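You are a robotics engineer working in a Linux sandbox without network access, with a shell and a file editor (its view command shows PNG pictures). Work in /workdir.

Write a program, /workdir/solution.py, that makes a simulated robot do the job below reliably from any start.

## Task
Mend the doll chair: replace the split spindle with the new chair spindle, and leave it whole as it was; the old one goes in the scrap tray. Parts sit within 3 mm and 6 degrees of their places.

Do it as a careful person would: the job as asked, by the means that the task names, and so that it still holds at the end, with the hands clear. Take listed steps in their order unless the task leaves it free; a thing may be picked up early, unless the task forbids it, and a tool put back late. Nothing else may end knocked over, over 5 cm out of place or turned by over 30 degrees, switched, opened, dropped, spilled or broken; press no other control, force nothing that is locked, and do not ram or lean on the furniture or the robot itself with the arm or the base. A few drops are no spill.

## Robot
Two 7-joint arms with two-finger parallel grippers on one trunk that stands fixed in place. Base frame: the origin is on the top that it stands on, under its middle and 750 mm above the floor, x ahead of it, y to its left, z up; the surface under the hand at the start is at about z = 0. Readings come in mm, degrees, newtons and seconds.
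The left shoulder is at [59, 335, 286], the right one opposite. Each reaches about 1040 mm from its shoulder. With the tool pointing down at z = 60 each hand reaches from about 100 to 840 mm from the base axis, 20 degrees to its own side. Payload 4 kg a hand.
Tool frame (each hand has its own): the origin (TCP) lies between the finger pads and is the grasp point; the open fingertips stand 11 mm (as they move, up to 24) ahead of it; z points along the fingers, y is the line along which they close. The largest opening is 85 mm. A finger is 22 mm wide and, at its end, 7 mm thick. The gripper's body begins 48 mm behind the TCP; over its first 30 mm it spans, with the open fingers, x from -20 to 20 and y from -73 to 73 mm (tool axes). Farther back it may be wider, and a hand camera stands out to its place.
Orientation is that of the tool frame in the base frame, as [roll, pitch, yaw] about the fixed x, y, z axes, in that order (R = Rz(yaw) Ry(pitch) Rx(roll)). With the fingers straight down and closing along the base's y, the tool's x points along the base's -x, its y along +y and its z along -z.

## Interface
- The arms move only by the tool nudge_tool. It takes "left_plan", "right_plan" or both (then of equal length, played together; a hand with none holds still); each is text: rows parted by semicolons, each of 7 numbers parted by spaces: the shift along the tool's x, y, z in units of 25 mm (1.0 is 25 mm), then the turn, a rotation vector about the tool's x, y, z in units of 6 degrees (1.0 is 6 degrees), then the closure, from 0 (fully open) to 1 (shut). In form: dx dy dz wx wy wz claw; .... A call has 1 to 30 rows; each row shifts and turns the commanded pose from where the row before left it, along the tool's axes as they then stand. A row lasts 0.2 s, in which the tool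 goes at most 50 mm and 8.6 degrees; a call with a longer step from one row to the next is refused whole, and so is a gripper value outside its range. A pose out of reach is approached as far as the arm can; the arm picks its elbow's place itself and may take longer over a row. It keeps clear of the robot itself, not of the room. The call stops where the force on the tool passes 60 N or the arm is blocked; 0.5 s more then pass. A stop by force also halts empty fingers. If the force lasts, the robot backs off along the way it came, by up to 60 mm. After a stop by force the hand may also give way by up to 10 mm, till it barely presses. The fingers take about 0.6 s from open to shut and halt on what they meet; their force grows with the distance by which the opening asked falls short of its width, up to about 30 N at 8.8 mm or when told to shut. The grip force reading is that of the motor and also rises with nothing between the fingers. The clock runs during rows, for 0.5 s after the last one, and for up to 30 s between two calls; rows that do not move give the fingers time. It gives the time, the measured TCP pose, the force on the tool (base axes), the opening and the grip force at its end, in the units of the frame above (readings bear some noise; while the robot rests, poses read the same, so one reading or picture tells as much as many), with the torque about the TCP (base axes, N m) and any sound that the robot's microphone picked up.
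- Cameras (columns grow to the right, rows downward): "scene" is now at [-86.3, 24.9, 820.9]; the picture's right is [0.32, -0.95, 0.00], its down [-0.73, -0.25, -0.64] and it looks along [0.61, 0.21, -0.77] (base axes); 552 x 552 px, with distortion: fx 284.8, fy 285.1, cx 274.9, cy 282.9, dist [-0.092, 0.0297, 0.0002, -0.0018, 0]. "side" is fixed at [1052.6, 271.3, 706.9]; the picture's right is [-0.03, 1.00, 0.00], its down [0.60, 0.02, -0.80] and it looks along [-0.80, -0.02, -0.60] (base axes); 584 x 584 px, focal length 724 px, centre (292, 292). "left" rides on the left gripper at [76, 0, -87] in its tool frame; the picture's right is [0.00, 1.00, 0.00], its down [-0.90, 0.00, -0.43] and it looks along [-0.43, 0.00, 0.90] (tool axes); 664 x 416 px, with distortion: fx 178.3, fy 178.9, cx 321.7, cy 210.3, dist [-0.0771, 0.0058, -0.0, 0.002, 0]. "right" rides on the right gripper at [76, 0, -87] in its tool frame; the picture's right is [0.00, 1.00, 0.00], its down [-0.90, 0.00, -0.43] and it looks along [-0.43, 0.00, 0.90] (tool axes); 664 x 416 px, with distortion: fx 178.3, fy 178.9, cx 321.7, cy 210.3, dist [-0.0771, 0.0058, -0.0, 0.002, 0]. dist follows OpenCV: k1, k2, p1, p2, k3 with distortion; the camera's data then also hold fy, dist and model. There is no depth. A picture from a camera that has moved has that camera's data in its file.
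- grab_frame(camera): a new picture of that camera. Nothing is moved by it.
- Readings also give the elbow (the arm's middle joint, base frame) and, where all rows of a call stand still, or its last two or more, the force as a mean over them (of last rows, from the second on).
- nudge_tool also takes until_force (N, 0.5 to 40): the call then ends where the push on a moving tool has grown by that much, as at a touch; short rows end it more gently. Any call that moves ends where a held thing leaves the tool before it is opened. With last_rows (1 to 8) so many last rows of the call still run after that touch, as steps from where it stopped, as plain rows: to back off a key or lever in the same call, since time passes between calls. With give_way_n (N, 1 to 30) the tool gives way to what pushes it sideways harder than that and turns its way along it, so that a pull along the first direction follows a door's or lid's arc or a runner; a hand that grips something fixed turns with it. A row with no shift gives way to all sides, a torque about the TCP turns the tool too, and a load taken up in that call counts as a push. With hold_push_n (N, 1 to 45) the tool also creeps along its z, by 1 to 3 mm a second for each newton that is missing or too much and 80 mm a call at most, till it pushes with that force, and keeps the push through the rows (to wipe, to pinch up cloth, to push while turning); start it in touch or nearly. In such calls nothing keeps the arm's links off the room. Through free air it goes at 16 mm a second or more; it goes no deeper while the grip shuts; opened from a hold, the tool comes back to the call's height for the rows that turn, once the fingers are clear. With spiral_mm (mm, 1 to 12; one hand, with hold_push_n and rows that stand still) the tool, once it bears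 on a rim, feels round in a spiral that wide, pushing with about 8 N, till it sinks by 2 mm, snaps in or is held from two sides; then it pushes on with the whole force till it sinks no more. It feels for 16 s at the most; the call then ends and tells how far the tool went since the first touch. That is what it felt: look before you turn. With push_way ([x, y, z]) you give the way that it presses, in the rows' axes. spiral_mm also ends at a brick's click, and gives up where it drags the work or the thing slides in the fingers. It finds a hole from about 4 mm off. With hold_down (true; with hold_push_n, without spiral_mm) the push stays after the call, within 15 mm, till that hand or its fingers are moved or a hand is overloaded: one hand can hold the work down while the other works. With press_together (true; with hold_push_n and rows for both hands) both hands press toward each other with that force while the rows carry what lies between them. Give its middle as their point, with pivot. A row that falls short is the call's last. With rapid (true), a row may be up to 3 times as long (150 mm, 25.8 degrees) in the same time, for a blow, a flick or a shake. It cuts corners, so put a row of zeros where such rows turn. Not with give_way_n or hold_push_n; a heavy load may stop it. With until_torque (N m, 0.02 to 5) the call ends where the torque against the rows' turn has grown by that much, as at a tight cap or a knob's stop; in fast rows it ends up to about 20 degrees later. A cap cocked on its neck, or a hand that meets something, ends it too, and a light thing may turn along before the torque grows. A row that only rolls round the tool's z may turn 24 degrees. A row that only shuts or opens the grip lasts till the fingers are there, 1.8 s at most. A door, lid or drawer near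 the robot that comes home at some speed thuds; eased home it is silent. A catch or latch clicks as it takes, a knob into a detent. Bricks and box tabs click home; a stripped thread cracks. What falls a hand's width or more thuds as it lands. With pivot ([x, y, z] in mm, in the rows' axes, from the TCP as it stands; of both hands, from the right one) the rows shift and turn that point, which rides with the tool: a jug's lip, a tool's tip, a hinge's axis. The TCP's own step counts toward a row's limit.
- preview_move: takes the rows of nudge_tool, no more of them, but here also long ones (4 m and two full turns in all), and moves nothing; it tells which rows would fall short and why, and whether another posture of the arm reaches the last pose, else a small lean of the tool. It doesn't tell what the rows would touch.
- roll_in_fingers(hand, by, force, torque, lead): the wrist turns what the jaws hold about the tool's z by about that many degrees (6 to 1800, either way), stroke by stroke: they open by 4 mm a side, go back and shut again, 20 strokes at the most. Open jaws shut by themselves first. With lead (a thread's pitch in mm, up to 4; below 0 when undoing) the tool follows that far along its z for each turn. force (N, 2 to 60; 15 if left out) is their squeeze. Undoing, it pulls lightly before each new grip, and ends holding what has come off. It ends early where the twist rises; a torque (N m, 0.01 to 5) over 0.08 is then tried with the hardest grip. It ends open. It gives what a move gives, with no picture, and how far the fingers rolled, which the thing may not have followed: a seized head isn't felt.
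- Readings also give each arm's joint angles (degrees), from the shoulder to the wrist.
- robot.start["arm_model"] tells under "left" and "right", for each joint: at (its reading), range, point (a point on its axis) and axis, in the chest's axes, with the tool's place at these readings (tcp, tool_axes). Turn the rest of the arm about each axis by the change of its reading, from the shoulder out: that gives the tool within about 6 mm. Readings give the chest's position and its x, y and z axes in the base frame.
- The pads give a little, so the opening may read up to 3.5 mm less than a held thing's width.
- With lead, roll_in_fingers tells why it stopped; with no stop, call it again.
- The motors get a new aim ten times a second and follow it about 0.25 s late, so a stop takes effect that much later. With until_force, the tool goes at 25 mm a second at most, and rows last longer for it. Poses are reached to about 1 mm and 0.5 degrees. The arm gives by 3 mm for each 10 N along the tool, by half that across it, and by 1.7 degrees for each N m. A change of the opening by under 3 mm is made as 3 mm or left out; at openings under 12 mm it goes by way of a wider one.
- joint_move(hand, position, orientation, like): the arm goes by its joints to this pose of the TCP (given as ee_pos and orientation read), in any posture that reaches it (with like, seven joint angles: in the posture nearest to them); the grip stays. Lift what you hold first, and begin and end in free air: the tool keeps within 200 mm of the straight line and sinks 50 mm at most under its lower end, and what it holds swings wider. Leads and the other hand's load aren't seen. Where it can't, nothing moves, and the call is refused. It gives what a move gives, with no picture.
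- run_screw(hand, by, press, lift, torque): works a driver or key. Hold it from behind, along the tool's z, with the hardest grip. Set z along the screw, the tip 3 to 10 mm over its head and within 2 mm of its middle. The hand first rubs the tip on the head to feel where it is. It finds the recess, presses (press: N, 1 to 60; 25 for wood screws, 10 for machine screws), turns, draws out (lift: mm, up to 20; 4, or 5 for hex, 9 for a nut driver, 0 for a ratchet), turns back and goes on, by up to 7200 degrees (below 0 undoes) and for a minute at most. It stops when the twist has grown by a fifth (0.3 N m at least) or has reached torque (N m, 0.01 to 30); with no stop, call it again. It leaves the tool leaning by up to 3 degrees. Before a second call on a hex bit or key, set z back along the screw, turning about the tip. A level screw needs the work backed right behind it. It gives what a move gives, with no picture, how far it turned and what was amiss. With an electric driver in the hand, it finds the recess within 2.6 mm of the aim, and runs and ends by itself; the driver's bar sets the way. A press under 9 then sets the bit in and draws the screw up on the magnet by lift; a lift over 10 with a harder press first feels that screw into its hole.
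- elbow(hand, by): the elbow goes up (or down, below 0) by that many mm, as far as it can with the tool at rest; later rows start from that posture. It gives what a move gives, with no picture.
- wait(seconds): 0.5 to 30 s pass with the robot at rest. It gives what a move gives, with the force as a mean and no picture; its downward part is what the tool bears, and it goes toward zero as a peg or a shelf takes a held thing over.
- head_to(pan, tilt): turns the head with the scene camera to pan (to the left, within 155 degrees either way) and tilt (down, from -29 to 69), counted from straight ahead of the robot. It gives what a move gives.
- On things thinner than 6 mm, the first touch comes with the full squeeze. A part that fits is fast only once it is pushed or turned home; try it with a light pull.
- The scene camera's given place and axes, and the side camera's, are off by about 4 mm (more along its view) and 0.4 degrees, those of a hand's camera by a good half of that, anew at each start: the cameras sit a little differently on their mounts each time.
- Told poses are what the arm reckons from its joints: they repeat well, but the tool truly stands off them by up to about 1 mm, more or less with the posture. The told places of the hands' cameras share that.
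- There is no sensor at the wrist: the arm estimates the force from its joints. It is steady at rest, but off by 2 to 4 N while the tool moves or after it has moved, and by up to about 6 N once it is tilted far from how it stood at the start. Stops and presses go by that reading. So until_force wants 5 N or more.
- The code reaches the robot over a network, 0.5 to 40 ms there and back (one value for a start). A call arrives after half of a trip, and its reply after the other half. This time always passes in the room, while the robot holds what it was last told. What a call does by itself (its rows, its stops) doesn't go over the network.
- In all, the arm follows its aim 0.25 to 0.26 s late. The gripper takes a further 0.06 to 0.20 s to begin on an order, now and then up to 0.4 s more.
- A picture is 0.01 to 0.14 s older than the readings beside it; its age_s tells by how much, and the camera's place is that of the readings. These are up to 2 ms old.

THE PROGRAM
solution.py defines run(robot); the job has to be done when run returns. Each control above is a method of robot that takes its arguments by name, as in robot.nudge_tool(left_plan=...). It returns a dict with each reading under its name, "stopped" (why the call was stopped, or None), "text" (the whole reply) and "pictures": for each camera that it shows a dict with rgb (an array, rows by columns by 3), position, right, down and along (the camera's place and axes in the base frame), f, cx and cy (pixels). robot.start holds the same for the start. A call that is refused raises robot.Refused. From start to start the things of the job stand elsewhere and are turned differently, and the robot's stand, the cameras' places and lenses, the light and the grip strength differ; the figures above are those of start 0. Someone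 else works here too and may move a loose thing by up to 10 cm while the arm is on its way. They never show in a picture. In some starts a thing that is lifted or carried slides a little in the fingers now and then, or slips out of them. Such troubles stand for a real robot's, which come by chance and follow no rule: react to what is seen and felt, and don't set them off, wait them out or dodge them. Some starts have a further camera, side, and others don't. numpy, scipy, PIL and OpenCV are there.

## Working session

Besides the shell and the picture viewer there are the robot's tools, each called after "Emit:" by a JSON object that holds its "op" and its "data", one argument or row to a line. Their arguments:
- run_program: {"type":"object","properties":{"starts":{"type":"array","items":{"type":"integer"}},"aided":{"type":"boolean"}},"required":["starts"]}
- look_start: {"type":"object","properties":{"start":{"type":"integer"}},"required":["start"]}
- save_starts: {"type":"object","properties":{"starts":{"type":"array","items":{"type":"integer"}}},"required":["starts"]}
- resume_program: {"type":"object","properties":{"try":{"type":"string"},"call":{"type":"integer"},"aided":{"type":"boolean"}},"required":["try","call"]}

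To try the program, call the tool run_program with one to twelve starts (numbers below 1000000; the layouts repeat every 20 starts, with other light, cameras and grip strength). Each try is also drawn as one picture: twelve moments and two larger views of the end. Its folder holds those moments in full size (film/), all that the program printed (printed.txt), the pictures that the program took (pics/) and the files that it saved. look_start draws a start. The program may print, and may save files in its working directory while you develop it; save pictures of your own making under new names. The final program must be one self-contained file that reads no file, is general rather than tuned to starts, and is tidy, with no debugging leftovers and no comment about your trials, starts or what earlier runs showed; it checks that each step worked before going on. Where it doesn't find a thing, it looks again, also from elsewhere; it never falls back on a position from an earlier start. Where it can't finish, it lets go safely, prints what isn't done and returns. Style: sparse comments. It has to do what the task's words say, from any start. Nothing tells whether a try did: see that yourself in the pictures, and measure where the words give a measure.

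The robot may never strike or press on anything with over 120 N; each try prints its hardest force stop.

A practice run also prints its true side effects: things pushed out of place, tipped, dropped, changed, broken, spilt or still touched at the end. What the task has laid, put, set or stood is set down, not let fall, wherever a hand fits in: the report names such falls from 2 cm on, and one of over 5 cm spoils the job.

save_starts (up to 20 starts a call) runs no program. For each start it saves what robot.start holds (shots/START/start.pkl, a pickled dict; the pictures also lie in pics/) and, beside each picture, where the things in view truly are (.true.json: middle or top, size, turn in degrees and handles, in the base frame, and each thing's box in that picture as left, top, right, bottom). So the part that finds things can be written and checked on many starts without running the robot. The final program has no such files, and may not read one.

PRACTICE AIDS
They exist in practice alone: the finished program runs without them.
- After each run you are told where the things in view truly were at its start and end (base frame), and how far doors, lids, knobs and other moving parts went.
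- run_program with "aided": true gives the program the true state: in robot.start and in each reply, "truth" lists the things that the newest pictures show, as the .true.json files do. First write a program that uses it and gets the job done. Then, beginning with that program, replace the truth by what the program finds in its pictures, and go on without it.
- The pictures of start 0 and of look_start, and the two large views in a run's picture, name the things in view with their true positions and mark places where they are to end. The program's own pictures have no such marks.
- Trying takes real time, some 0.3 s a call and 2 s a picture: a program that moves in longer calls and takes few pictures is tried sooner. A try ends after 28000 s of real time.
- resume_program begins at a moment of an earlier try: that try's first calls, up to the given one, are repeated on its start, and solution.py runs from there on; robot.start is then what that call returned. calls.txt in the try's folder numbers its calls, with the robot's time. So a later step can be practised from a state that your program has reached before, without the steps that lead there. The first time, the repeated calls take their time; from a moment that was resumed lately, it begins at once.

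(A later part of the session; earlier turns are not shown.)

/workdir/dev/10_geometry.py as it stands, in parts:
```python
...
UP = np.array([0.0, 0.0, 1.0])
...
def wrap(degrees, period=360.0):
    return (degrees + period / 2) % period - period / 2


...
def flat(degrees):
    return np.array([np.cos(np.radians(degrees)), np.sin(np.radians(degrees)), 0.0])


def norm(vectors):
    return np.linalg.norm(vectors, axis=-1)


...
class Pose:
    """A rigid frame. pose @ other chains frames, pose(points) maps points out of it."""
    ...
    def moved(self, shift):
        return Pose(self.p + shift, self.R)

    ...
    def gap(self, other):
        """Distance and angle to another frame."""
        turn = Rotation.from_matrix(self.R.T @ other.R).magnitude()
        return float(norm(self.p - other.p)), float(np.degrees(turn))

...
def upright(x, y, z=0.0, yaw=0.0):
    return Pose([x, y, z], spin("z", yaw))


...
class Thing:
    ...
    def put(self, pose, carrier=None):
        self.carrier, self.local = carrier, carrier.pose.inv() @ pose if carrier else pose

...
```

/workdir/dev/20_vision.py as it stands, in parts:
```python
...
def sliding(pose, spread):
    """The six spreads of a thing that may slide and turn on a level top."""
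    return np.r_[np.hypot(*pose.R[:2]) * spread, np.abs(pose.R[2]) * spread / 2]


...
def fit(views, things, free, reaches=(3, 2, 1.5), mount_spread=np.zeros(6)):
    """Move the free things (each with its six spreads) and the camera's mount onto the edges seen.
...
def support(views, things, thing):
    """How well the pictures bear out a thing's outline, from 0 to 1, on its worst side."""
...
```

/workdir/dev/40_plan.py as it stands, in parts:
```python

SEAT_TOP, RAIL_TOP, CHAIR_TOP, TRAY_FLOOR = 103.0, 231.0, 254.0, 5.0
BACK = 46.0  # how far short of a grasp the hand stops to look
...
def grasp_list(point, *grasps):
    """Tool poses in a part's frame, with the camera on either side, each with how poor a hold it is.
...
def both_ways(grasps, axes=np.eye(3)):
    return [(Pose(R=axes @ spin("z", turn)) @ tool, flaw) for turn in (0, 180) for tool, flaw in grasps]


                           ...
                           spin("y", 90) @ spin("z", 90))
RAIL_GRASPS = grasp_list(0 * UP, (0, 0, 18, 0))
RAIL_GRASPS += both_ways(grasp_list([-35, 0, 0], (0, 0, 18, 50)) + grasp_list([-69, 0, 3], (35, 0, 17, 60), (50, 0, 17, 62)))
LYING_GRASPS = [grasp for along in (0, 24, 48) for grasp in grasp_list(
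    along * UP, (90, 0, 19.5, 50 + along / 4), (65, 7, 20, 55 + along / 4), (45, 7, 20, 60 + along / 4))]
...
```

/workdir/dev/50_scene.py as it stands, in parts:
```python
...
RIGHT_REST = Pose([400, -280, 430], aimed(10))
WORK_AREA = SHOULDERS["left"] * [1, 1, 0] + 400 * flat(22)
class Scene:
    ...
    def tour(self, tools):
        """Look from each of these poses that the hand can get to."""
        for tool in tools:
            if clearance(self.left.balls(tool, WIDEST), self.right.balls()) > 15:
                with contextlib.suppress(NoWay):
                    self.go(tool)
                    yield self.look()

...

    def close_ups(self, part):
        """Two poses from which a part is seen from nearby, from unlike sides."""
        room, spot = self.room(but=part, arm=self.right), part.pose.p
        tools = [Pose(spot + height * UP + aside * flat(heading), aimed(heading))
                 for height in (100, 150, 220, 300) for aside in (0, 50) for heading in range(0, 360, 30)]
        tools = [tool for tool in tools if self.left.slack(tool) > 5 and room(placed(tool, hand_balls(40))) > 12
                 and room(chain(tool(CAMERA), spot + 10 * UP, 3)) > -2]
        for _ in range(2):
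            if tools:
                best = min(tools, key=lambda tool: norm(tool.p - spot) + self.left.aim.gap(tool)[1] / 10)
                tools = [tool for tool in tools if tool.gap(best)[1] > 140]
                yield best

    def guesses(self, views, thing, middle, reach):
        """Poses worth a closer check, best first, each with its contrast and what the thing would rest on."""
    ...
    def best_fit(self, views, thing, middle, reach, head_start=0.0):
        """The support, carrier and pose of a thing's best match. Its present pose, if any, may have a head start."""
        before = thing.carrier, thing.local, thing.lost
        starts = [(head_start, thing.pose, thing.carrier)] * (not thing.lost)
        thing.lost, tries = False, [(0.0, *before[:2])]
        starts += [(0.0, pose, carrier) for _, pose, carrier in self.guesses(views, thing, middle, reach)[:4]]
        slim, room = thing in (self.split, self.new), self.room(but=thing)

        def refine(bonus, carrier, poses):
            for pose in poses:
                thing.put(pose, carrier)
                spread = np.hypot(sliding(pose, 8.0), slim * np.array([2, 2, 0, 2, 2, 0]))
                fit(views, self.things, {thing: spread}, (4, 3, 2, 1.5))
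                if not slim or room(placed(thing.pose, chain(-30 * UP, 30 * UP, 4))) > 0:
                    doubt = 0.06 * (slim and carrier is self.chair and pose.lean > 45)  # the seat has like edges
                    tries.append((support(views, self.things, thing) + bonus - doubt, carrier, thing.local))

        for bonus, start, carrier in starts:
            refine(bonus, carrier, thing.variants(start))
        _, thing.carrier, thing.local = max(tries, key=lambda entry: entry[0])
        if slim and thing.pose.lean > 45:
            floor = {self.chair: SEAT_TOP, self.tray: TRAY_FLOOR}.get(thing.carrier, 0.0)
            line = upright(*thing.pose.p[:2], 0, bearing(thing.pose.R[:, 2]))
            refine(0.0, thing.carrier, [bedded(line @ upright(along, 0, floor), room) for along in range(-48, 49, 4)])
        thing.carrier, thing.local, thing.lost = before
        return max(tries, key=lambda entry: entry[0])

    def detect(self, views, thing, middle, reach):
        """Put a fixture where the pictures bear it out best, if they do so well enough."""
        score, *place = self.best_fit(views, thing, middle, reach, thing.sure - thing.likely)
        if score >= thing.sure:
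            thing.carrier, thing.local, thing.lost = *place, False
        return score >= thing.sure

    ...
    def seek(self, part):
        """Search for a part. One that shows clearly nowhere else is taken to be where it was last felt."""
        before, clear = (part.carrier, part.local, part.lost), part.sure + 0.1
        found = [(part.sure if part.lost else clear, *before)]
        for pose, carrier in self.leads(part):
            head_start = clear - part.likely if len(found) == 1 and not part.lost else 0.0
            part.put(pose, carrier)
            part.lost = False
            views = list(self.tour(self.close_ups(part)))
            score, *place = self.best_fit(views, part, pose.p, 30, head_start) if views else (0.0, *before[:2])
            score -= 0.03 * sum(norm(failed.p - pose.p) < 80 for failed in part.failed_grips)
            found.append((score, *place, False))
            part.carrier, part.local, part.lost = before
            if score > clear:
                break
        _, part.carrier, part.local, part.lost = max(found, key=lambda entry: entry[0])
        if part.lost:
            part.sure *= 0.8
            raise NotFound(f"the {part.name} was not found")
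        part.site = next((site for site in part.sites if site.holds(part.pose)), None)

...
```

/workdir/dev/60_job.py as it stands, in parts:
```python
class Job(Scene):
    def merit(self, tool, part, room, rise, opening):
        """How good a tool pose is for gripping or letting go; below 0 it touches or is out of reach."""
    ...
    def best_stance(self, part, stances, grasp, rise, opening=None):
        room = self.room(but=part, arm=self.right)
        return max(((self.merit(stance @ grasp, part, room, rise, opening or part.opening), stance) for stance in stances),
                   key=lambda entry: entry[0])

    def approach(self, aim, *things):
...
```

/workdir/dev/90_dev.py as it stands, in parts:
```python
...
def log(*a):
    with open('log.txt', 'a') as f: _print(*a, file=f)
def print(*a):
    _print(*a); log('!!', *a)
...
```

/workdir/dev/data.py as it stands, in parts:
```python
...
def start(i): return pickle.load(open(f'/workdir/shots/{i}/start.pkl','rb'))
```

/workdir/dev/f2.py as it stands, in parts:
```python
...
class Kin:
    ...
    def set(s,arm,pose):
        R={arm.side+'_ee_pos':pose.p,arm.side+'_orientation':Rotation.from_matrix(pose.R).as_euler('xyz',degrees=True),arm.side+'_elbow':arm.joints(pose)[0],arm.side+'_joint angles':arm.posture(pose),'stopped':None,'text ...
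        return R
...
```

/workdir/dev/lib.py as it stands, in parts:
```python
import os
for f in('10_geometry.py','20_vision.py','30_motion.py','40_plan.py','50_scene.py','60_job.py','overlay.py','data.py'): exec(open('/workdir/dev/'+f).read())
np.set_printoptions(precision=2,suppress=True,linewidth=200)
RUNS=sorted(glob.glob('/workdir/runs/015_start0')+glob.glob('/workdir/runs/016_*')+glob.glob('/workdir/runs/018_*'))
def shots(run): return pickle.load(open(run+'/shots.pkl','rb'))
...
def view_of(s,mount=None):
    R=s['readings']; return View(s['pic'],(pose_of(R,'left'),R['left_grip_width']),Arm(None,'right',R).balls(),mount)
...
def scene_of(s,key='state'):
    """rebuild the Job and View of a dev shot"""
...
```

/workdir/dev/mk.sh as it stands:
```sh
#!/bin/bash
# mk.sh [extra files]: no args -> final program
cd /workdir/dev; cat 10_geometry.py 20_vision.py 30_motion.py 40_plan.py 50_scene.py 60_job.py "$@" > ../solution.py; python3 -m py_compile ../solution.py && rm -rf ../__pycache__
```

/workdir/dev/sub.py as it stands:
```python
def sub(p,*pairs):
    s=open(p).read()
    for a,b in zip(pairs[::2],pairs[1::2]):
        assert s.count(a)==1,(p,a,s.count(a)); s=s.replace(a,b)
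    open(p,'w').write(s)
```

View /workdir/pics/d2.png

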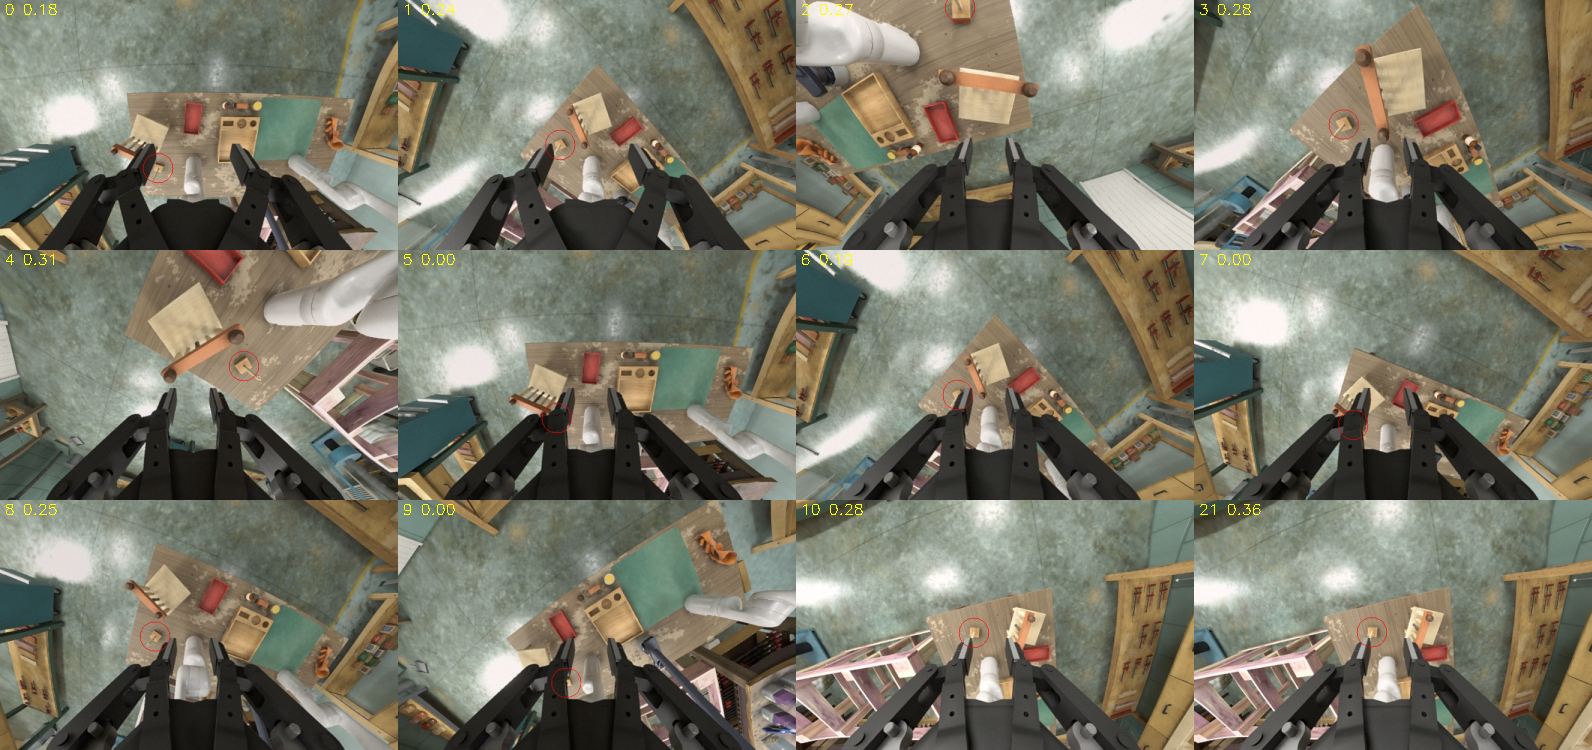

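```bash
cd /workdir/dev; export OMP_NUM_THREADS=1; python3 - <<'EOF'
from sub import sub
sub('50_scene.py','''    def close_ups(self, part):
        """Two poses from which a part is seen from nearby, from unlike sides."""
        room, spot = self.room(but=part, arm=self.right), part.pose.p
''','''    def close_ups(self, thing, spot):
        """Two poses from which a thing whose top is at spot is seen from nearby, from unlike sides."""
        room = self.room(but=thing, arm=self.right)
''',
'''        score, *place = self.best_fit(views, thing, middle, reach, thing.sure - thing.likely)
        if score >= thing.sure:
            thing.carrier, thing.local, thing.lost = *place, False
''','''        score, _, pose = self.best_fit(views, thing, middle, reach, thing.sure - thing.likely)
        if thing is not self.chair and thing.likely * 0.8 < score < thing.sure:
            near = list(self.tour(self.close_ups(thing, pose(SPINDLE_TOP * UP))))
            score, _, pose = self.best_fit(near, thing, pose.p, 30)
            views += near
        if score >= thing.sure:
            thing.local, thing.lost = pose, False
''',
'''            views = list(self.tour(self.close_ups(part)))
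            score, *place = self.best_fit(views, part, pose.p, 30, head_start) if views else (0.0, *before[:2])
''','''            score, *place = self.best_fit(list(self.tour(self.close_ups(part, pose.p))), part, pose.p, 30, head_start)
''',
'''        before = thing.carrier, thing.local, thing.lost
        starts =''','''        before = thing.carrier, thing.local, thing.lost
        if not views:
            return 0.0, *before[:2]
        starts =''')
sub('40_plan.py','SEAT_TOP, RAIL_TOP, CHAIR_TOP, TRAY_FLOOR = 103.0, 231.0, 254.0, 5.0','SEAT_TOP, RAIL_TOP, CHAIR_TOP, SPINDLE_TOP, TRAY_FLOOR = 103.0, 231.0, 254.0, 134.0, 5.0')
EOF
grep -n close_ups *.py | grep -v "^50"; cat > k5.py <<'EOF'
exec(open('lib.py').read())
import sys
for run in sys.argv[1:]:
    S=shots('/workdir/runs/'+run); k=next(i for i,s in enumerate(S) if s['tag']!='survey'); j,v,E=scene_of(S[k]); V=[]
    for s in S[:5]:
        v=view_of(s,j.mount); v.table=s['table']; V.append(v)
    t=j.holder; b=t.pose; t.lost=True; j.bottle.lost=True; out=[]
    G=j.guesses(V,t,WORK_AREA,500); t.lost=False
    for c,p,_ in G:
        t.put(p); fit(V,j.things,{t:sliding(p,8.)},(4,3,2,1.5)); out.append(f'{c:.2f}/{support(V,j.things,t):.2f}/{t.pose.gap(b)[0]:.0f}')
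    print(run,*out,flush=True)
EOF
cd ../runs; a=$(ls -d 033_* | head -6); b=$(ls -d 033_* | tail -6); cd ../dev; (python3 k5.py $a > o0.txt 2>&1 & python3 k5.py $b > o1.txt 2>&1; wait); cat o0.txt o1.txt
```

```text
Traceback (most recent call last):
  File "/workdir/dev/k5.py", line 8, in <module>
    G=j.guesses(V,t,WORK_AREA,500); t.lost=False
  File "<string>", line 179, in guesses
  File "<string>", line 255, in sweep
ValueError: max() iterable argument is empty
Traceback (most recent call last):
  File "/workdir/dev/k5.py", line 8, in <module>
    G=j.guesses(V,t,WORK_AREA,500); t.lost=False
  File "<string>", line 179, in guesses
  File "<string>", line 255, in sweep
ValueError: max() iterable argument is empty
```

```bash
cd /workdir/dev; export OMP_NUM_THREADS=1; sed -i 's/t.lost=True; j.bottle/j.bottle/' k5.py; cd ../runs; a=$(ls -d 033_* | head -6); b=$(ls -d 033_* | tail -6); cd ../dev; (python3 k5.py $a > o0.txt 2>&1 & python3 k5.py $b > o1.txt 2>&1; wait); cat o0.txt o1.txt
```

```text
033_start66 0.55/0.36/0 0.42/0.19/451 0.38/0.06/12 0.36/0.08/439
033_start67 0.54/0.33/0 0.37/0.10/7 0.37/0.09/8 0.36/0.11/391
033_start68 0.64/0.53/0 0.43/0.11/4 0.38/0.20/8 0.36/0.19/493
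033_start69 0.58/0.39/0 0.41/0.15/434 0.38/0.10/12 0.37/0.18/454
033_start70 0.57/0.28/0 0.38/0.08/380 0.37/0.09/12 0.36/0.12/376
033_start71 0.61/0.44/0 0.41/0.19/467 0.38/0.06/9 0.37/0.05/9
033_start72 0.41/0.27/0 0.37/0.14/548 0.36/0.09/455 0.35/0.04/501
033_start73 0.56/0.40/0 0.39/0.40/0 0.35/0.14/447 0.33/0.07/518
033_start74 0.52/0.37/0 0.37/0.18/351 0.35/0.07/478 0.34/0.10/381
033_start75 0.50/0.32/0 0.39/0.10/8 0.34/0.10/7 0.34/0.04/557
033_start76 0.59/0.38/0 0.41/0.16/392 0.39/0.38/0 0.39/0.04/11
033_start77 0.62/0.43/0 0.42/0.19/457 0.38/0.07/9 0.37/0.11/407
```

```bash
cd /workdir/dev; ./mk.sh; sed -n 1,58p 10_geometry.py; awk 'length>120{print FILENAME": "FNR": "length}' [1-6]0_*.py; python3 -m pyflakes ../solution.py 2>&1 | head; python3 - <<'EOF'
import re,ast
src=open('/workdir/solution.py').read()
t=ast.parse(src)
names=set()
for n in ast.walk(t):
    if isinstance(n,(ast.FunctionDef,ast.ClassDef)): names.add(n.name)
    if isinstance(n,ast.Assign):
        for x in ast.walk(n):
            if isinstance(x,ast.Name) and isinstance(x.ctx,ast.Store): names.add(x.id)
            if isinstance(x,ast.Attribute) and isinstance(x.ctx,ast.Store): names.add(x.attr)
    if isinstance(n,ast.arg): names.add(n.arg)
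print([n for n in names if len(re.findall(r'\b'+n+r'\b',src))<2])
EOF
wc ../solution.py
```

```text
"""Mend the doll chair: swap its split spindle for the new one and put it together again.

The left hand does the work and measures with its camera; the right hand holds the chair
down while the snap-fit finials are pulled off. Lengths are in mm, angles in degrees.
"""
import contextlib
import functools
import itertools
import re
from dataclasses import dataclass

import cv2
import numpy as np
from scipy.spatial.distance import cdist
from scipy.spatial.transform import Rotation

UP = np.array([0.0, 0.0, 1.0])


def spin(axis, degrees):
    return Rotation.from_euler(axis, degrees, degrees=True).as_matrix()


def wrap(degrees, period=360.0):
    return (degrees + period / 2) % period - period / 2


def bearing(vector):
    return float(np.degrees(np.arctan2(vector[1], vector[0])))


def flat(degrees):
    return np.array([np.cos(np.radians(degrees)), np.sin(np.radians(degrees)), 0.0])


def norm(vectors):
    return np.linalg.norm(vectors, axis=-1)


def angle(first, second):
    return float(np.degrees(np.arctan2(norm(np.cross(first, second)), first @ second)))


class Pose:
    """A rigid frame. pose @ other chains frames, pose(points) maps points out of it."""

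    def __init__(self, p=(0, 0, 0), R=None):
        self.p = np.array(p, float)
        self.R = np.eye(3) if R is None else np.array(R, float)

    def __matmul__(self, other):
        return Pose(self(other.p), self.R @ other.R)

    def __call__(self, points):
        return np.asarray(points, float) @ self.R.T + self.p

    def inv(self):
        return Pose(-self.p @ self.R, self.R.T)
30_motion.py: 151: 125
30_motion.py: 160: 123
40_plan.py: 117: 125
50_scene.py: 195: 122
60_job.py: 19: 123
python3.13: No module named pyflakes
['__call__', '__matmul__', 'run']
 1593  9405 78688 ../solution.py
```

```bash
cd /workdir/dev; sed -n '151p;160p' 30_motion.py; sed -n 117p 40_plan.py; sed -n 195p 50_scene.py
```

```text
            rolled += 360 * round((self.readings[self.side + "_joint angles"][6] * np.sign(self.shoulder[1]) - rolled) / 360)
        return [Pose(start.p + share * (goal.p - start.p), axes) for share, axes in zip(shares, swings @ start.R @ twists)]
RAIL_GRASPS += both_ways(grasp_list([-35, 0, 0], (0, 0, 18, 50)) + grasp_list([-69, 0, 3], (35, 0, 17, 60), (50, 0, 17, 62)))
        return sorted(found, key=lambda guess: norm((guess[1].p - middle)[:2]) / 700 * (thing in self.finials) - guess[0])
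```

```bash
cd /workdir/dev; export OMP_NUM_THREADS=1
python3 - <<'EOF'
from sub import sub
sub('30_motion.py','''            rolled += 360 * round((self.readings[self.side + "_joint angles"][6] * np.sign(self.shoulder[1]) - rolled) / 360)
''','''            last_joint = self.readings[self.side + "_joint angles"][6] * np.sign(self.shoulder[1])
            rolled += 360 * round((last_joint - rolled) / 360)
''','''        return [Pose(start.p + share * (goal.p - start.p), axes) for share, axes in zip(shares, swings @ start.R @ twists)]
''','''        return list(map(Pose, start.p + shares * (goal.p - start.p), swings @ start.R @ twists))
''')
sub('40_plan.py','''RAIL_GRASPS = grasp_list(0 * UP, (0, 0, 18, 0))
RAIL_GRASPS += both_ways(grasp_list([-35, 0, 0], (0, 0, 18, 50)) + grasp_list([-69, 0, 3], (35, 0, 17, 60), (50, 0, 17, 62)))
''','''RAIL_GRASPS = grasp_list(0 * UP, (0, 0, 18, 0)) + both_ways(grasp_list([-35, 0, 0], (0, 0, 18, 50)))
RAIL_GRASPS += both_ways(grasp_list([-69, 0, 3], (35, 0, 17, 60), (50, 0, 17, 62)))
''')
sub('50_scene.py','''        return sorted(found, key=lambda guess: norm((guess[1].p - middle)[:2]) / 700 * (thing in self.finials) - guess[0])
''','''        nearness = (thing in self.finials) / 700  # the two finials look alike
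        return sorted(found, key=lambda guess: nearness * norm((guess[1].p - middle)[:2]) - guess[0])
''')
sub('60_job.py','''        return max(((self.merit(stance @ grasp, part, room, rise, opening or part.opening), stance) for stance in stances),
                   key=lambda entry: entry[0])
''','''        rated = [(self.merit(stance @ grasp, part, room, rise, opening or part.opening), stance) for stance in stances]
        return max(rated, key=lambda entry: entry[0])
''')
EOF
cat > 96_shift.py <<'EOF'
def hook(job):
    """falsify where fixtures are believed to stand, to try what follows when one has been moved"""
    rng = np.random.default_rng(int(abs(job.left.pose.p[0] * 1000 + job.right.pose.p[1] * 77)))
    step, done = job.step, set()
    def shift(key, thing):
        if key in done: return
        done.add(key); rad = {job.chair: 100, job.tray: 80, job.holder: 35, job.bottle: 20}
        mid = lambda t, p: p([0, -50, 0]) if t is job.chair else p.p
        for _ in range(500):
            new = thing.pose.moved(flat(rng.uniform(0, 360)) * rng.uniform(40, 100)) @ upright(0, 0, 0, rng.uniform(-15, 15))
            if all(norm(mid(thing, new) - mid(t, t.pose)) > rad[thing] + rad[t] + 20 for t in rad if t is not thing and not t.lost) and 230 < norm((new.p - job.left.shoulder)[:2]) < 600:
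                log('!! SHIFT', thing.name, (new.p - thing.pose.p).round(), round(wrap(new.yaw - thing.pose.yaw))); thing.put(new); return
    early = rng.random() < .5
    def stepping(part, site):
        if part in job.finials and part.fast and early: shift(0, job.chair)
        if part is job.split and part is job.held: shift(1, job.tray)
        if part is job.new and part is not job.held: shift(2, job.holder)
        if part is job.new and part is job.held and not early: shift(3, job.chair)
        return step(part, site)
    job.step = stepping
EOF
./mk.sh 90_dev.py 96_shift.py; python3 f2.py 3 10 | cut -c1-100; python3 g5.py 029_start54
```

```text
3 rows 830 slack 1.9 tolls [11. 12. 13.]  [535. 384.   0.] 4
13 rows 826 slack -11.8 tolls [11. 12. 13.] survey find tour go go travel [296. 355. 470.] lean 0 [ 
scrap tray True 8.261873662006925e-13 2.4609827995300293
spindle holder True 2.4116620165382783e-13 10.659193754196167
oil bottle True 0.1833343318512557 12.733976364135742
```

Emit:
{"op": "run_program", "data": {
  "starts": [72,78,79,80,81,82,83,84],
  "aided": true
}}

```text
start 72: the program ran to its end; ended at 484 s after 332 calls; force stops 0; side effects: none; picture: runs/034_start72/film.png
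truly, at the start (base frame, mm): doll chair middle [280.0, 545.0, 122.0], turned 65.0 degrees; chair spindle middle [222.0, 539.0, 154.0], turned 65.0 degrees; chair spindle middle [25.0, 547.0, 71.0], turned 72.0 degrees; chair spindle middle [248.0, 593.0, 154.0], turned 65.0 degrees; crest rail middle [235.0, 566.0, 218.0], turned 65.0 degrees; walnut finial middle [209.0, 512.0, 243.0], turned 65.0 degrees; walnut finial middle [260.0, 620.0, 243.0], turned 65.0 degrees; split spindle middle [235.0, 566.0, 154.0], turned 65.0 degrees; chair scrap top [335.0, 338.0, 5.0], turned 84.0 degrees; oil bottle middle [406.0, 170.0, 45.0], turned 90.0 degrees; wax brush middle [406.0, 93.0, 20.0], turned 90.0 degrees; beeswax tin middle [406.0, 8.0, 15.0], turned 90.0 degrees; oak gift tray middle [213.0, 88.0, 15.0], turned 90.0 degrees; scrap tray middle [335.0, 338.0, 15.0], turned 84.0 degrees
truly, at the end (base frame, mm): doll chair middle [280.0, 544.0, 122.0], turned 64.0 degrees; chair spindle middle [222.0, 539.0, 154.0], turned 64.0 degrees; chair spindle middle [235.0, 566.0, 154.0], turned 124.0 degrees; chair spindle middle [248.0, 593.0, 154.0], turned 64.0 degrees; crest rail middle [235.0, 566.0, 218.0], turned 64.0 degrees; walnut finial middle [208.0, 512.0, 243.0], turned -26.0 degrees; walnut finial middle [261.0, 620.0, 243.0], turned 61.0 degrees; split spindle middle [336.0, 338.0, 12.0], turned 85.0 degrees; chair scrap top [335.0, 338.0, 5.0], turned 84.0 degrees
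Trouble: the split spindle or what bears it has moved
Trouble: the new spindle or what bears it has moved
Trouble: the new spindle or what bears it has moved

start 78: the program ran to its end; ended at 483 s after 317 calls; force stops 0; side effects: none; picture: runs/034_start78/film.png
truly, at the start (base frame, mm): doll chair middle [615.0, 299.0, 122.0], turned 30.0 degrees; chair spindle middle [564.0, 327.0, 154.0], turned 30.0 degrees; chair spindle middle [374.0, 510.0, 71.0], turned 48.0 degrees; chair spindle middle [616.0, 357.0, 154.0], turned 30.0 degrees; crest rail middle [590.0, 342.0, 218.0], turned 30.0 degrees; walnut finial middle [538.0, 312.0, 243.0], turned 30.0 degrees; walnut finial middle [642.0, 372.0, 243.0], turned 30.0 degrees; split spindle middle [590.0, 342.0, 154.0], turned 30.0 degrees; chair scrap top [471.0, 111.0, 5.0], turned 156.0 degrees; oil bottle middle [407.0, -25.0, 45.0], turned 45.0 degrees; scrap tray middle [471.0, 111.0, 15.0], turned 156.0 degrees; wax brush middle [353.0, -80.0, 20.0], turned 45.0 degrees; oak gift tray middle [213.0, 53.0, 15.0], turned 45.0 degrees; beeswax tin middle [293.0, -140.0, 15.0], turned 45.0 degrees
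truly, at the end (base frame, mm): doll chair middle [616.0, 299.0, 122.0], turned 30.0 degrees; chair spindle middle [565.0, 327.0, 154.0], turned 30.0 degrees; chair spindle middle [590.0, 342.0, 154.0], turned 101.0 degrees; chair spindle middle [617.0, 357.0, 154.0], turned 30.0 degrees; crest rail middle [590.0, 343.0, 218.0], turned 30.0 degrees; walnut finial middle [539.0, 313.0, 243.0], turned -61.0 degrees; walnut finial middle [642.0, 373.0, 243.0], turned 8.0 degrees; split spindle middle [471.0, 111.0, 12.0], turned -36.0 degrees; chair scrap top [471.0, 111.0, 5.0], turned 156.0 degrees; beeswax tin middle [293.0, -140.0, 15.0], turned 45.0 degrees
Trouble: the split spindle or what bears it has moved
Trouble: the new spindle or what bears it has moved
Trouble: the new spindle or what bears it has moved

start 79: the program ran to its end; ended at 482 s after 322 calls; force stops 0; side effects: none; picture: runs/034_start79/film.png
truly, at the start (base frame, mm): doll chair middle [536.0, 259.0, 122.0], turned 9.0 degrees; chair spindle middle [498.0, 304.0, 154.0], turned 9.0 degrees; chair spindle middle [460.0, 444.0, 71.0], turned 67.0 degrees; chair spindle middle [558.0, 313.0, 154.0], turned 9.0 degrees; crest rail middle [528.0, 309.0, 218.0], turned 9.0 degrees; walnut finial middle [469.0, 299.0, 243.0], turned 9.0 degrees; walnut finial middle [587.0, 318.0, 243.0], turned 9.0 degrees; split spindle middle [528.0, 309.0, 154.0], turned 9.0 degrees; chair scrap top [304.0, 383.0, 5.0], turned 54.0 degrees; oil bottle middle [407.0, -25.0, 45.0], turned 45.0 degrees; wax brush middle [353.0, -80.0, 20.0], turned 45.0 degrees; beeswax tin middle [293.0, -140.0, 15.0], turned 45.0 degrees; oak gift tray middle [213.0, 53.0, 15.0], turned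 45.0 degrees
truly, at the end (base frame, mm): doll chair middle [537.0, 260.0, 122.0], turned 9.0 degrees; chair spindle middle [499.0, 304.0, 154.0], turned 9.0 degrees; chair spindle middle [529.0, 309.0, 154.0], turned 114.0 degrees; chair spindle middle [558.0, 314.0, 154.0], turned 9.0 degrees; crest rail middle [529.0, 309.0, 218.0], turned 9.0 degrees; walnut finial middle [469.0, 300.0, 243.0], turned -79.0 degrees; walnut finial middle [588.0, 319.0, 243.0], turned 31.0 degrees; split spindle middle [302.0, 385.0, 12.0], turned 42.0 degrees; chair scrap top [304.0, 383.0, 5.0], turned 54.0 degrees; spindle holder middle [460.0, 443.0, 10.0], turned 67.0 degrees; beeswax tin middle [293.0, -140.0, 15.0], turned 45.0 degrees
Trouble: the chair has moved
Trouble: the split spindle or what bears it has moved
Trouble: the new spindle or what bears it has moved

start 80: the program ran to its end; ended at 492 s after 318 calls; force stops 0; side effects: none; picture: runs/034_start80/film.png
truly, at the start (base frame, mm): doll chair middle [594.0, 217.0, 122.0], turned 54.0 degrees; chair spindle middle [536.0, 223.0, 154.0], turned 54.0 degrees; chair spindle middle [571.0, 433.0, 71.0], turned 63.0 degrees; chair spindle middle [572.0, 271.0, 154.0], turned 54.0 degrees; crest rail middle [554.0, 247.0, 218.0], turned 54.0 degrees; walnut finial middle [518.0, 199.0, 243.0], turned 54.0 degrees; walnut finial middle [590.0, 295.0, 243.0], turned 54.0 degrees; split spindle middle [554.0, 247.0, 154.0], turned 54.0 degrees; chair scrap top [459.0, 346.0, 5.0], turned 130.0 degrees; oil bottle middle [407.0, -25.0, 45.0], turned 45.0 degrees; wax brush middle [353.0, -80.0, 20.0], turned 45.0 degrees; oak gift tray middle [213.0, 53.0, 15.0], turned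 45.0 degrees; scrap tray middle [459.0, 346.0, 15.0], turned 130.0 degrees; spindle holder middle [571.0, 433.0, 10.0], turned 63.0 degrees; beeswax tin middle [293.0, -140.0, 15.0], turned 45.0 degrees
truly, at the end (base frame, mm): doll chair middle [594.0, 217.0, 122.0], turned 53.0 degrees; chair spindle middle [536.0, 223.0, 154.0], turned 53.0 degrees; chair spindle middle [554.0, 247.0, 154.0], turned 113.0 degrees; chair spindle middle [572.0, 271.0, 154.0], turned 53.0 degrees; crest rail middle [554.0, 247.0, 218.0], turned 53.0 degrees; walnut finial middle [518.0, 199.0, 243.0], turned -37.0 degrees; walnut finial middle [590.0, 295.0, 243.0], turned 50.0 degrees; split spindle middle [464.0, 343.0, 12.0], turned 144.0 degrees; chair scrap top [459.0, 346.0, 5.0], turned 130.0 degrees; spindle holder middle [571.0, 433.0, 10.0], turned 63.0 degrees; scrap tray middle [459.0, 346.0, 15.0], turned 130.0 degrees
Trouble: the chair has moved
Trouble: the split spindle or what bears it has moved
Trouble: the new spindle or what bears it has moved

start 81: the program ran to its end; ended at 491 s after 329 calls; force stops 0; side effects: none; picture: runs/034_start81/film.png
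truly, at the start (base frame, mm): doll chair middle [593.0, 205.0, 122.0], turned 59.0 degrees; chair spindle middle [535.0, 205.0, 154.0], turned 59.0 degrees; chair spindle middle [484.0, 507.0, 71.0], turned 24.0 degrees; chair spindle middle [566.0, 257.0, 154.0], turned 59.0 degrees; crest rail middle [550.0, 231.0, 218.0], turned 59.0 degrees; walnut finial middle [519.0, 179.0, 243.0], turned 59.0 degrees; walnut finial middle [581.0, 282.0, 243.0], turned 59.0 degrees; split spindle middle [550.0, 231.0, 154.0], turned 59.0 degrees; chair scrap top [431.0, 316.0, 5.0], turned 143.0 degrees; spindle holder middle [484.0, 507.0, 10.0], turned 24.0 degrees; oil bottle middle [407.0, -25.0, 45.0], turned 45.0 degrees; wax brush middle [353.0, -80.0, 20.0], turned 45.0 degrees; scrap tray middle [431.0, 316.0, 15.0], turned 143.0 degrees; oak gift tray middle [213.0, 53.0, 15.0], turned 45.0 degrees
truly, at the end (base frame, mm): doll chair middle [593.0, 205.0, 122.0], turned 58.0 degrees; chair spindle middle [535.0, 206.0, 154.0], turned 58.0 degrees; chair spindle middle [551.0, 232.0, 154.0], turned 72.0 degrees; chair spindle middle [567.0, 257.0, 154.0], turned 57.0 degrees; crest rail middle [551.0, 232.0, 218.0], turned 58.0 degrees; walnut finial middle [519.0, 181.0, 243.0], turned -9.0 degrees; walnut finial middle [583.0, 283.0, 243.0], turned 58.0 degrees; split spindle middle [431.0, 317.0, 12.0], turned 142.0 degrees; chair scrap top [430.0, 316.0, 5.0], turned 143.0 degrees; scrap tray middle [430.0, 316.0, 15.0], turned 143.0 degrees
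Trouble: the chair has moved
Trouble: the split spindle or what bears it has moved
Trouble: the new spindle or what bears it has moved

start 82: the program ran to its end; ended at 1172 s after 569 calls; force stops 2, the hardest at 96 N; side effects: none; picture: runs/034_start82/film.png
truly, at the start (base frame, mm): doll chair middle [478.0, 459.0, 122.0], turned 93.0 degrees; chair spindle middle [429.0, 426.0, 154.0], turned 93.0 degrees; chair spindle middle [587.0, 583.0, 71.0], turned 66.0 degrees; chair spindle middle [426.0, 486.0, 154.0], turned 93.0 degrees; crest rail middle [428.0, 456.0, 218.0], turned 93.0 degrees; walnut finial middle [431.0, 396.0, 243.0], turned 93.0 degrees; walnut finial middle [425.0, 516.0, 243.0], turned 93.0 degrees; split spindle middle [428.0, 456.0, 154.0], turned 93.0 degrees; chair scrap top [599.0, 245.0, 5.0], turned 19.0 degrees; oil bottle middle [513.0, 10.0, 45.0], turned 45.0 degrees; wax brush middle [459.0, -45.0, 20.0], turned 45.0 degrees; oak gift tray middle [319.0, 88.0, 15.0], turned 45.0 degrees; beeswax tin middle [399.0, -105.0, 15.0], turned 45.0 degrees; scrap tray middle [599.0, 245.0, 15.0], turned 19.0 degrees
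truly, at the end (base frame, mm): doll chair middle [497.0, 707.0, 41.0], turned -4.0 degrees; chair spindle middle [314.0, 617.0, 7.0], turned -21.0 degrees; chair spindle middle [271.0, 588.0, 7.0], turned -34.0 degrees; chair spindle middle [576.0, 381.0, 7.0], turned -132.0 degrees; crest rail middle [476.0, 520.0, 10.0], turned -49.0 degrees; walnut finial middle [461.0, 207.0, 12.0], turned -41.0 degrees; walnut finial middle [617.0, 261.0, 15.0], turned 9.0 degrees; split spindle middle [599.0, 243.0, 12.0], turned 7.0 degrees; chair scrap top [599.0, 245.0, 5.0], turned 19.0 degrees; scrap tray middle [599.0, 245.0, 15.0], turned 19.0 degrees; oil bottle middle [513.0, 10.0, 45.0], turned 45.0 degrees
Trouble: the split spindle or what bears it has moved
Trouble: the new spindle or what bears it has moved
Trouble: the left hand lost its hold
Trouble: the finial could not be gripped
Trouble: the left arm was stopped
Trouble: the chair was not found
Trouble: the chair was not found
Not done: the finial is not in its place.
Not done: the finial is not in its place.
Not done: the crest rail is not in its place.
Not done: the new spindle is not in its place.

start 83: the program ran to its end; ended at 477 s after 317 calls; force stops 0; side effects: none; picture: runs/034_start83/film.png
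truly, at the start (base frame, mm): doll chair middle [538.0, 334.0, 122.0], turned 4.0 degrees; chair spindle middle [505.0, 382.0, 154.0], turned 4.0 degrees; chair spindle middle [385.0, 520.0, 71.0], turned 60.0 degrees; chair spindle middle [564.0, 385.0, 154.0], turned 4.0 degrees; crest rail middle [535.0, 384.0, 218.0], turned 4.0 degrees; walnut finial middle [475.0, 380.0, 243.0], turned 4.0 degrees; walnut finial middle [594.0, 387.0, 243.0], turned 4.0 degrees; split spindle middle [535.0, 384.0, 154.0], turned 4.0 degrees; chair scrap top [452.0, 119.0, 5.0], turned -106.0 degrees; oil bottle middle [407.0, -25.0, 45.0], turned 45.0 degrees; wax brush middle [353.0, -80.0, 20.0], turned 45.0 degrees; scrap tray middle [452.0, 119.0, 15.0], turned -106.0 degrees
truly, at the end (base frame, mm): doll chair middle [537.0, 333.0, 122.0], turned 3.0 degrees; chair spindle middle [504.0, 381.0, 154.0], turned 4.0 degrees; chair spindle middle [533.0, 383.0, 154.0], turned 109.0 degrees; chair spindle middle [563.0, 385.0, 154.0], turned 3.0 degrees; crest rail middle [534.0, 383.0, 218.0], turned 3.0 degrees; walnut finial middle [474.0, 379.0, 243.0], turned -87.0 degrees; walnut finial middle [594.0, 387.0, 243.0], turned 5.0 degrees; split spindle middle [451.0, 119.0, 12.0], turned -106.0 degrees; chair scrap top [452.0, 119.0, 5.0], turned -106.0 degrees; beeswax tin middle [293.0, -140.0, 15.0], turned 45.0 degrees
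Trouble: the split spindle or what bears it has moved
Trouble: the new spindle or what bears it has moved
Trouble: the new spindle or what bears it has moved

start 84: the program ran to its end; ended at 792 s after 422 calls; force stops 0; side effects: none; picture: runs/034_start84/film.png
truly, at the start (base frame, mm): doll chair middle [675.0, 288.0, 122.0], turned 117.0 degrees; chair spindle middle [644.0, 239.0, 154.0], turned 117.0 degrees; chair spindle middle [561.0, 438.0, 71.0], turned 6.0 degrees; chair spindle middle [617.0, 293.0, 154.0], turned 117.0 degrees; crest rail middle [630.0, 266.0, 218.0], turned 117.0 degrees; walnut finial middle [657.0, 212.0, 243.0], turned 117.0 degrees; walnut finial middle [604.0, 319.0, 243.0], turned 117.0 degrees; split spindle middle [630.0, 266.0, 154.0], turned 117.0 degrees; chair scrap top [457.0, 380.0, 5.0], turned 52.0 degrees; oil bottle middle [513.0, 10.0, 45.0], turned 45.0 degrees; wax brush middle [459.0, -45.0, 20.0], turned 45.0 degrees; oak gift tray middle [319.0, 88.0, 15.0], turned 45.0 degrees; beeswax tin middle [399.0, -105.0, 15.0], turned 45.0 degrees
truly, at the end (base frame, mm): doll chair middle [676.0, 290.0, 122.0], turned 117.0 degrees; chair spindle middle [644.0, 241.0, 154.0], turned 113.0 degrees; chair spindle middle [631.0, 268.0, 154.0], turned -64.0 degrees; chair spindle middle [617.0, 295.0, 154.0], turned 113.0 degrees; crest rail middle [631.0, 268.0, 218.0], turned 117.0 degrees; walnut finial middle [658.0, 214.0, 243.0], turned 69.0 degrees; walnut finial middle [604.0, 322.0, 243.0], turned 96.0 degrees; split spindle middle [466.0, 373.0, 12.0], turned -128.0 degrees; chair scrap top [456.0, 380.0, 5.0], turned 52.0 degrees; spindle holder middle [561.0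, 438.0, 10.0], turned 6.0 degrees; scrap tray middle [456.0, 380.0, 15.0], turned 52.0 degrees
Trouble: the split spindle or what bears it has moved
Trouble: the new spindle or what bears it has moved
Trouble: the new spindle or what bears it has moved
```

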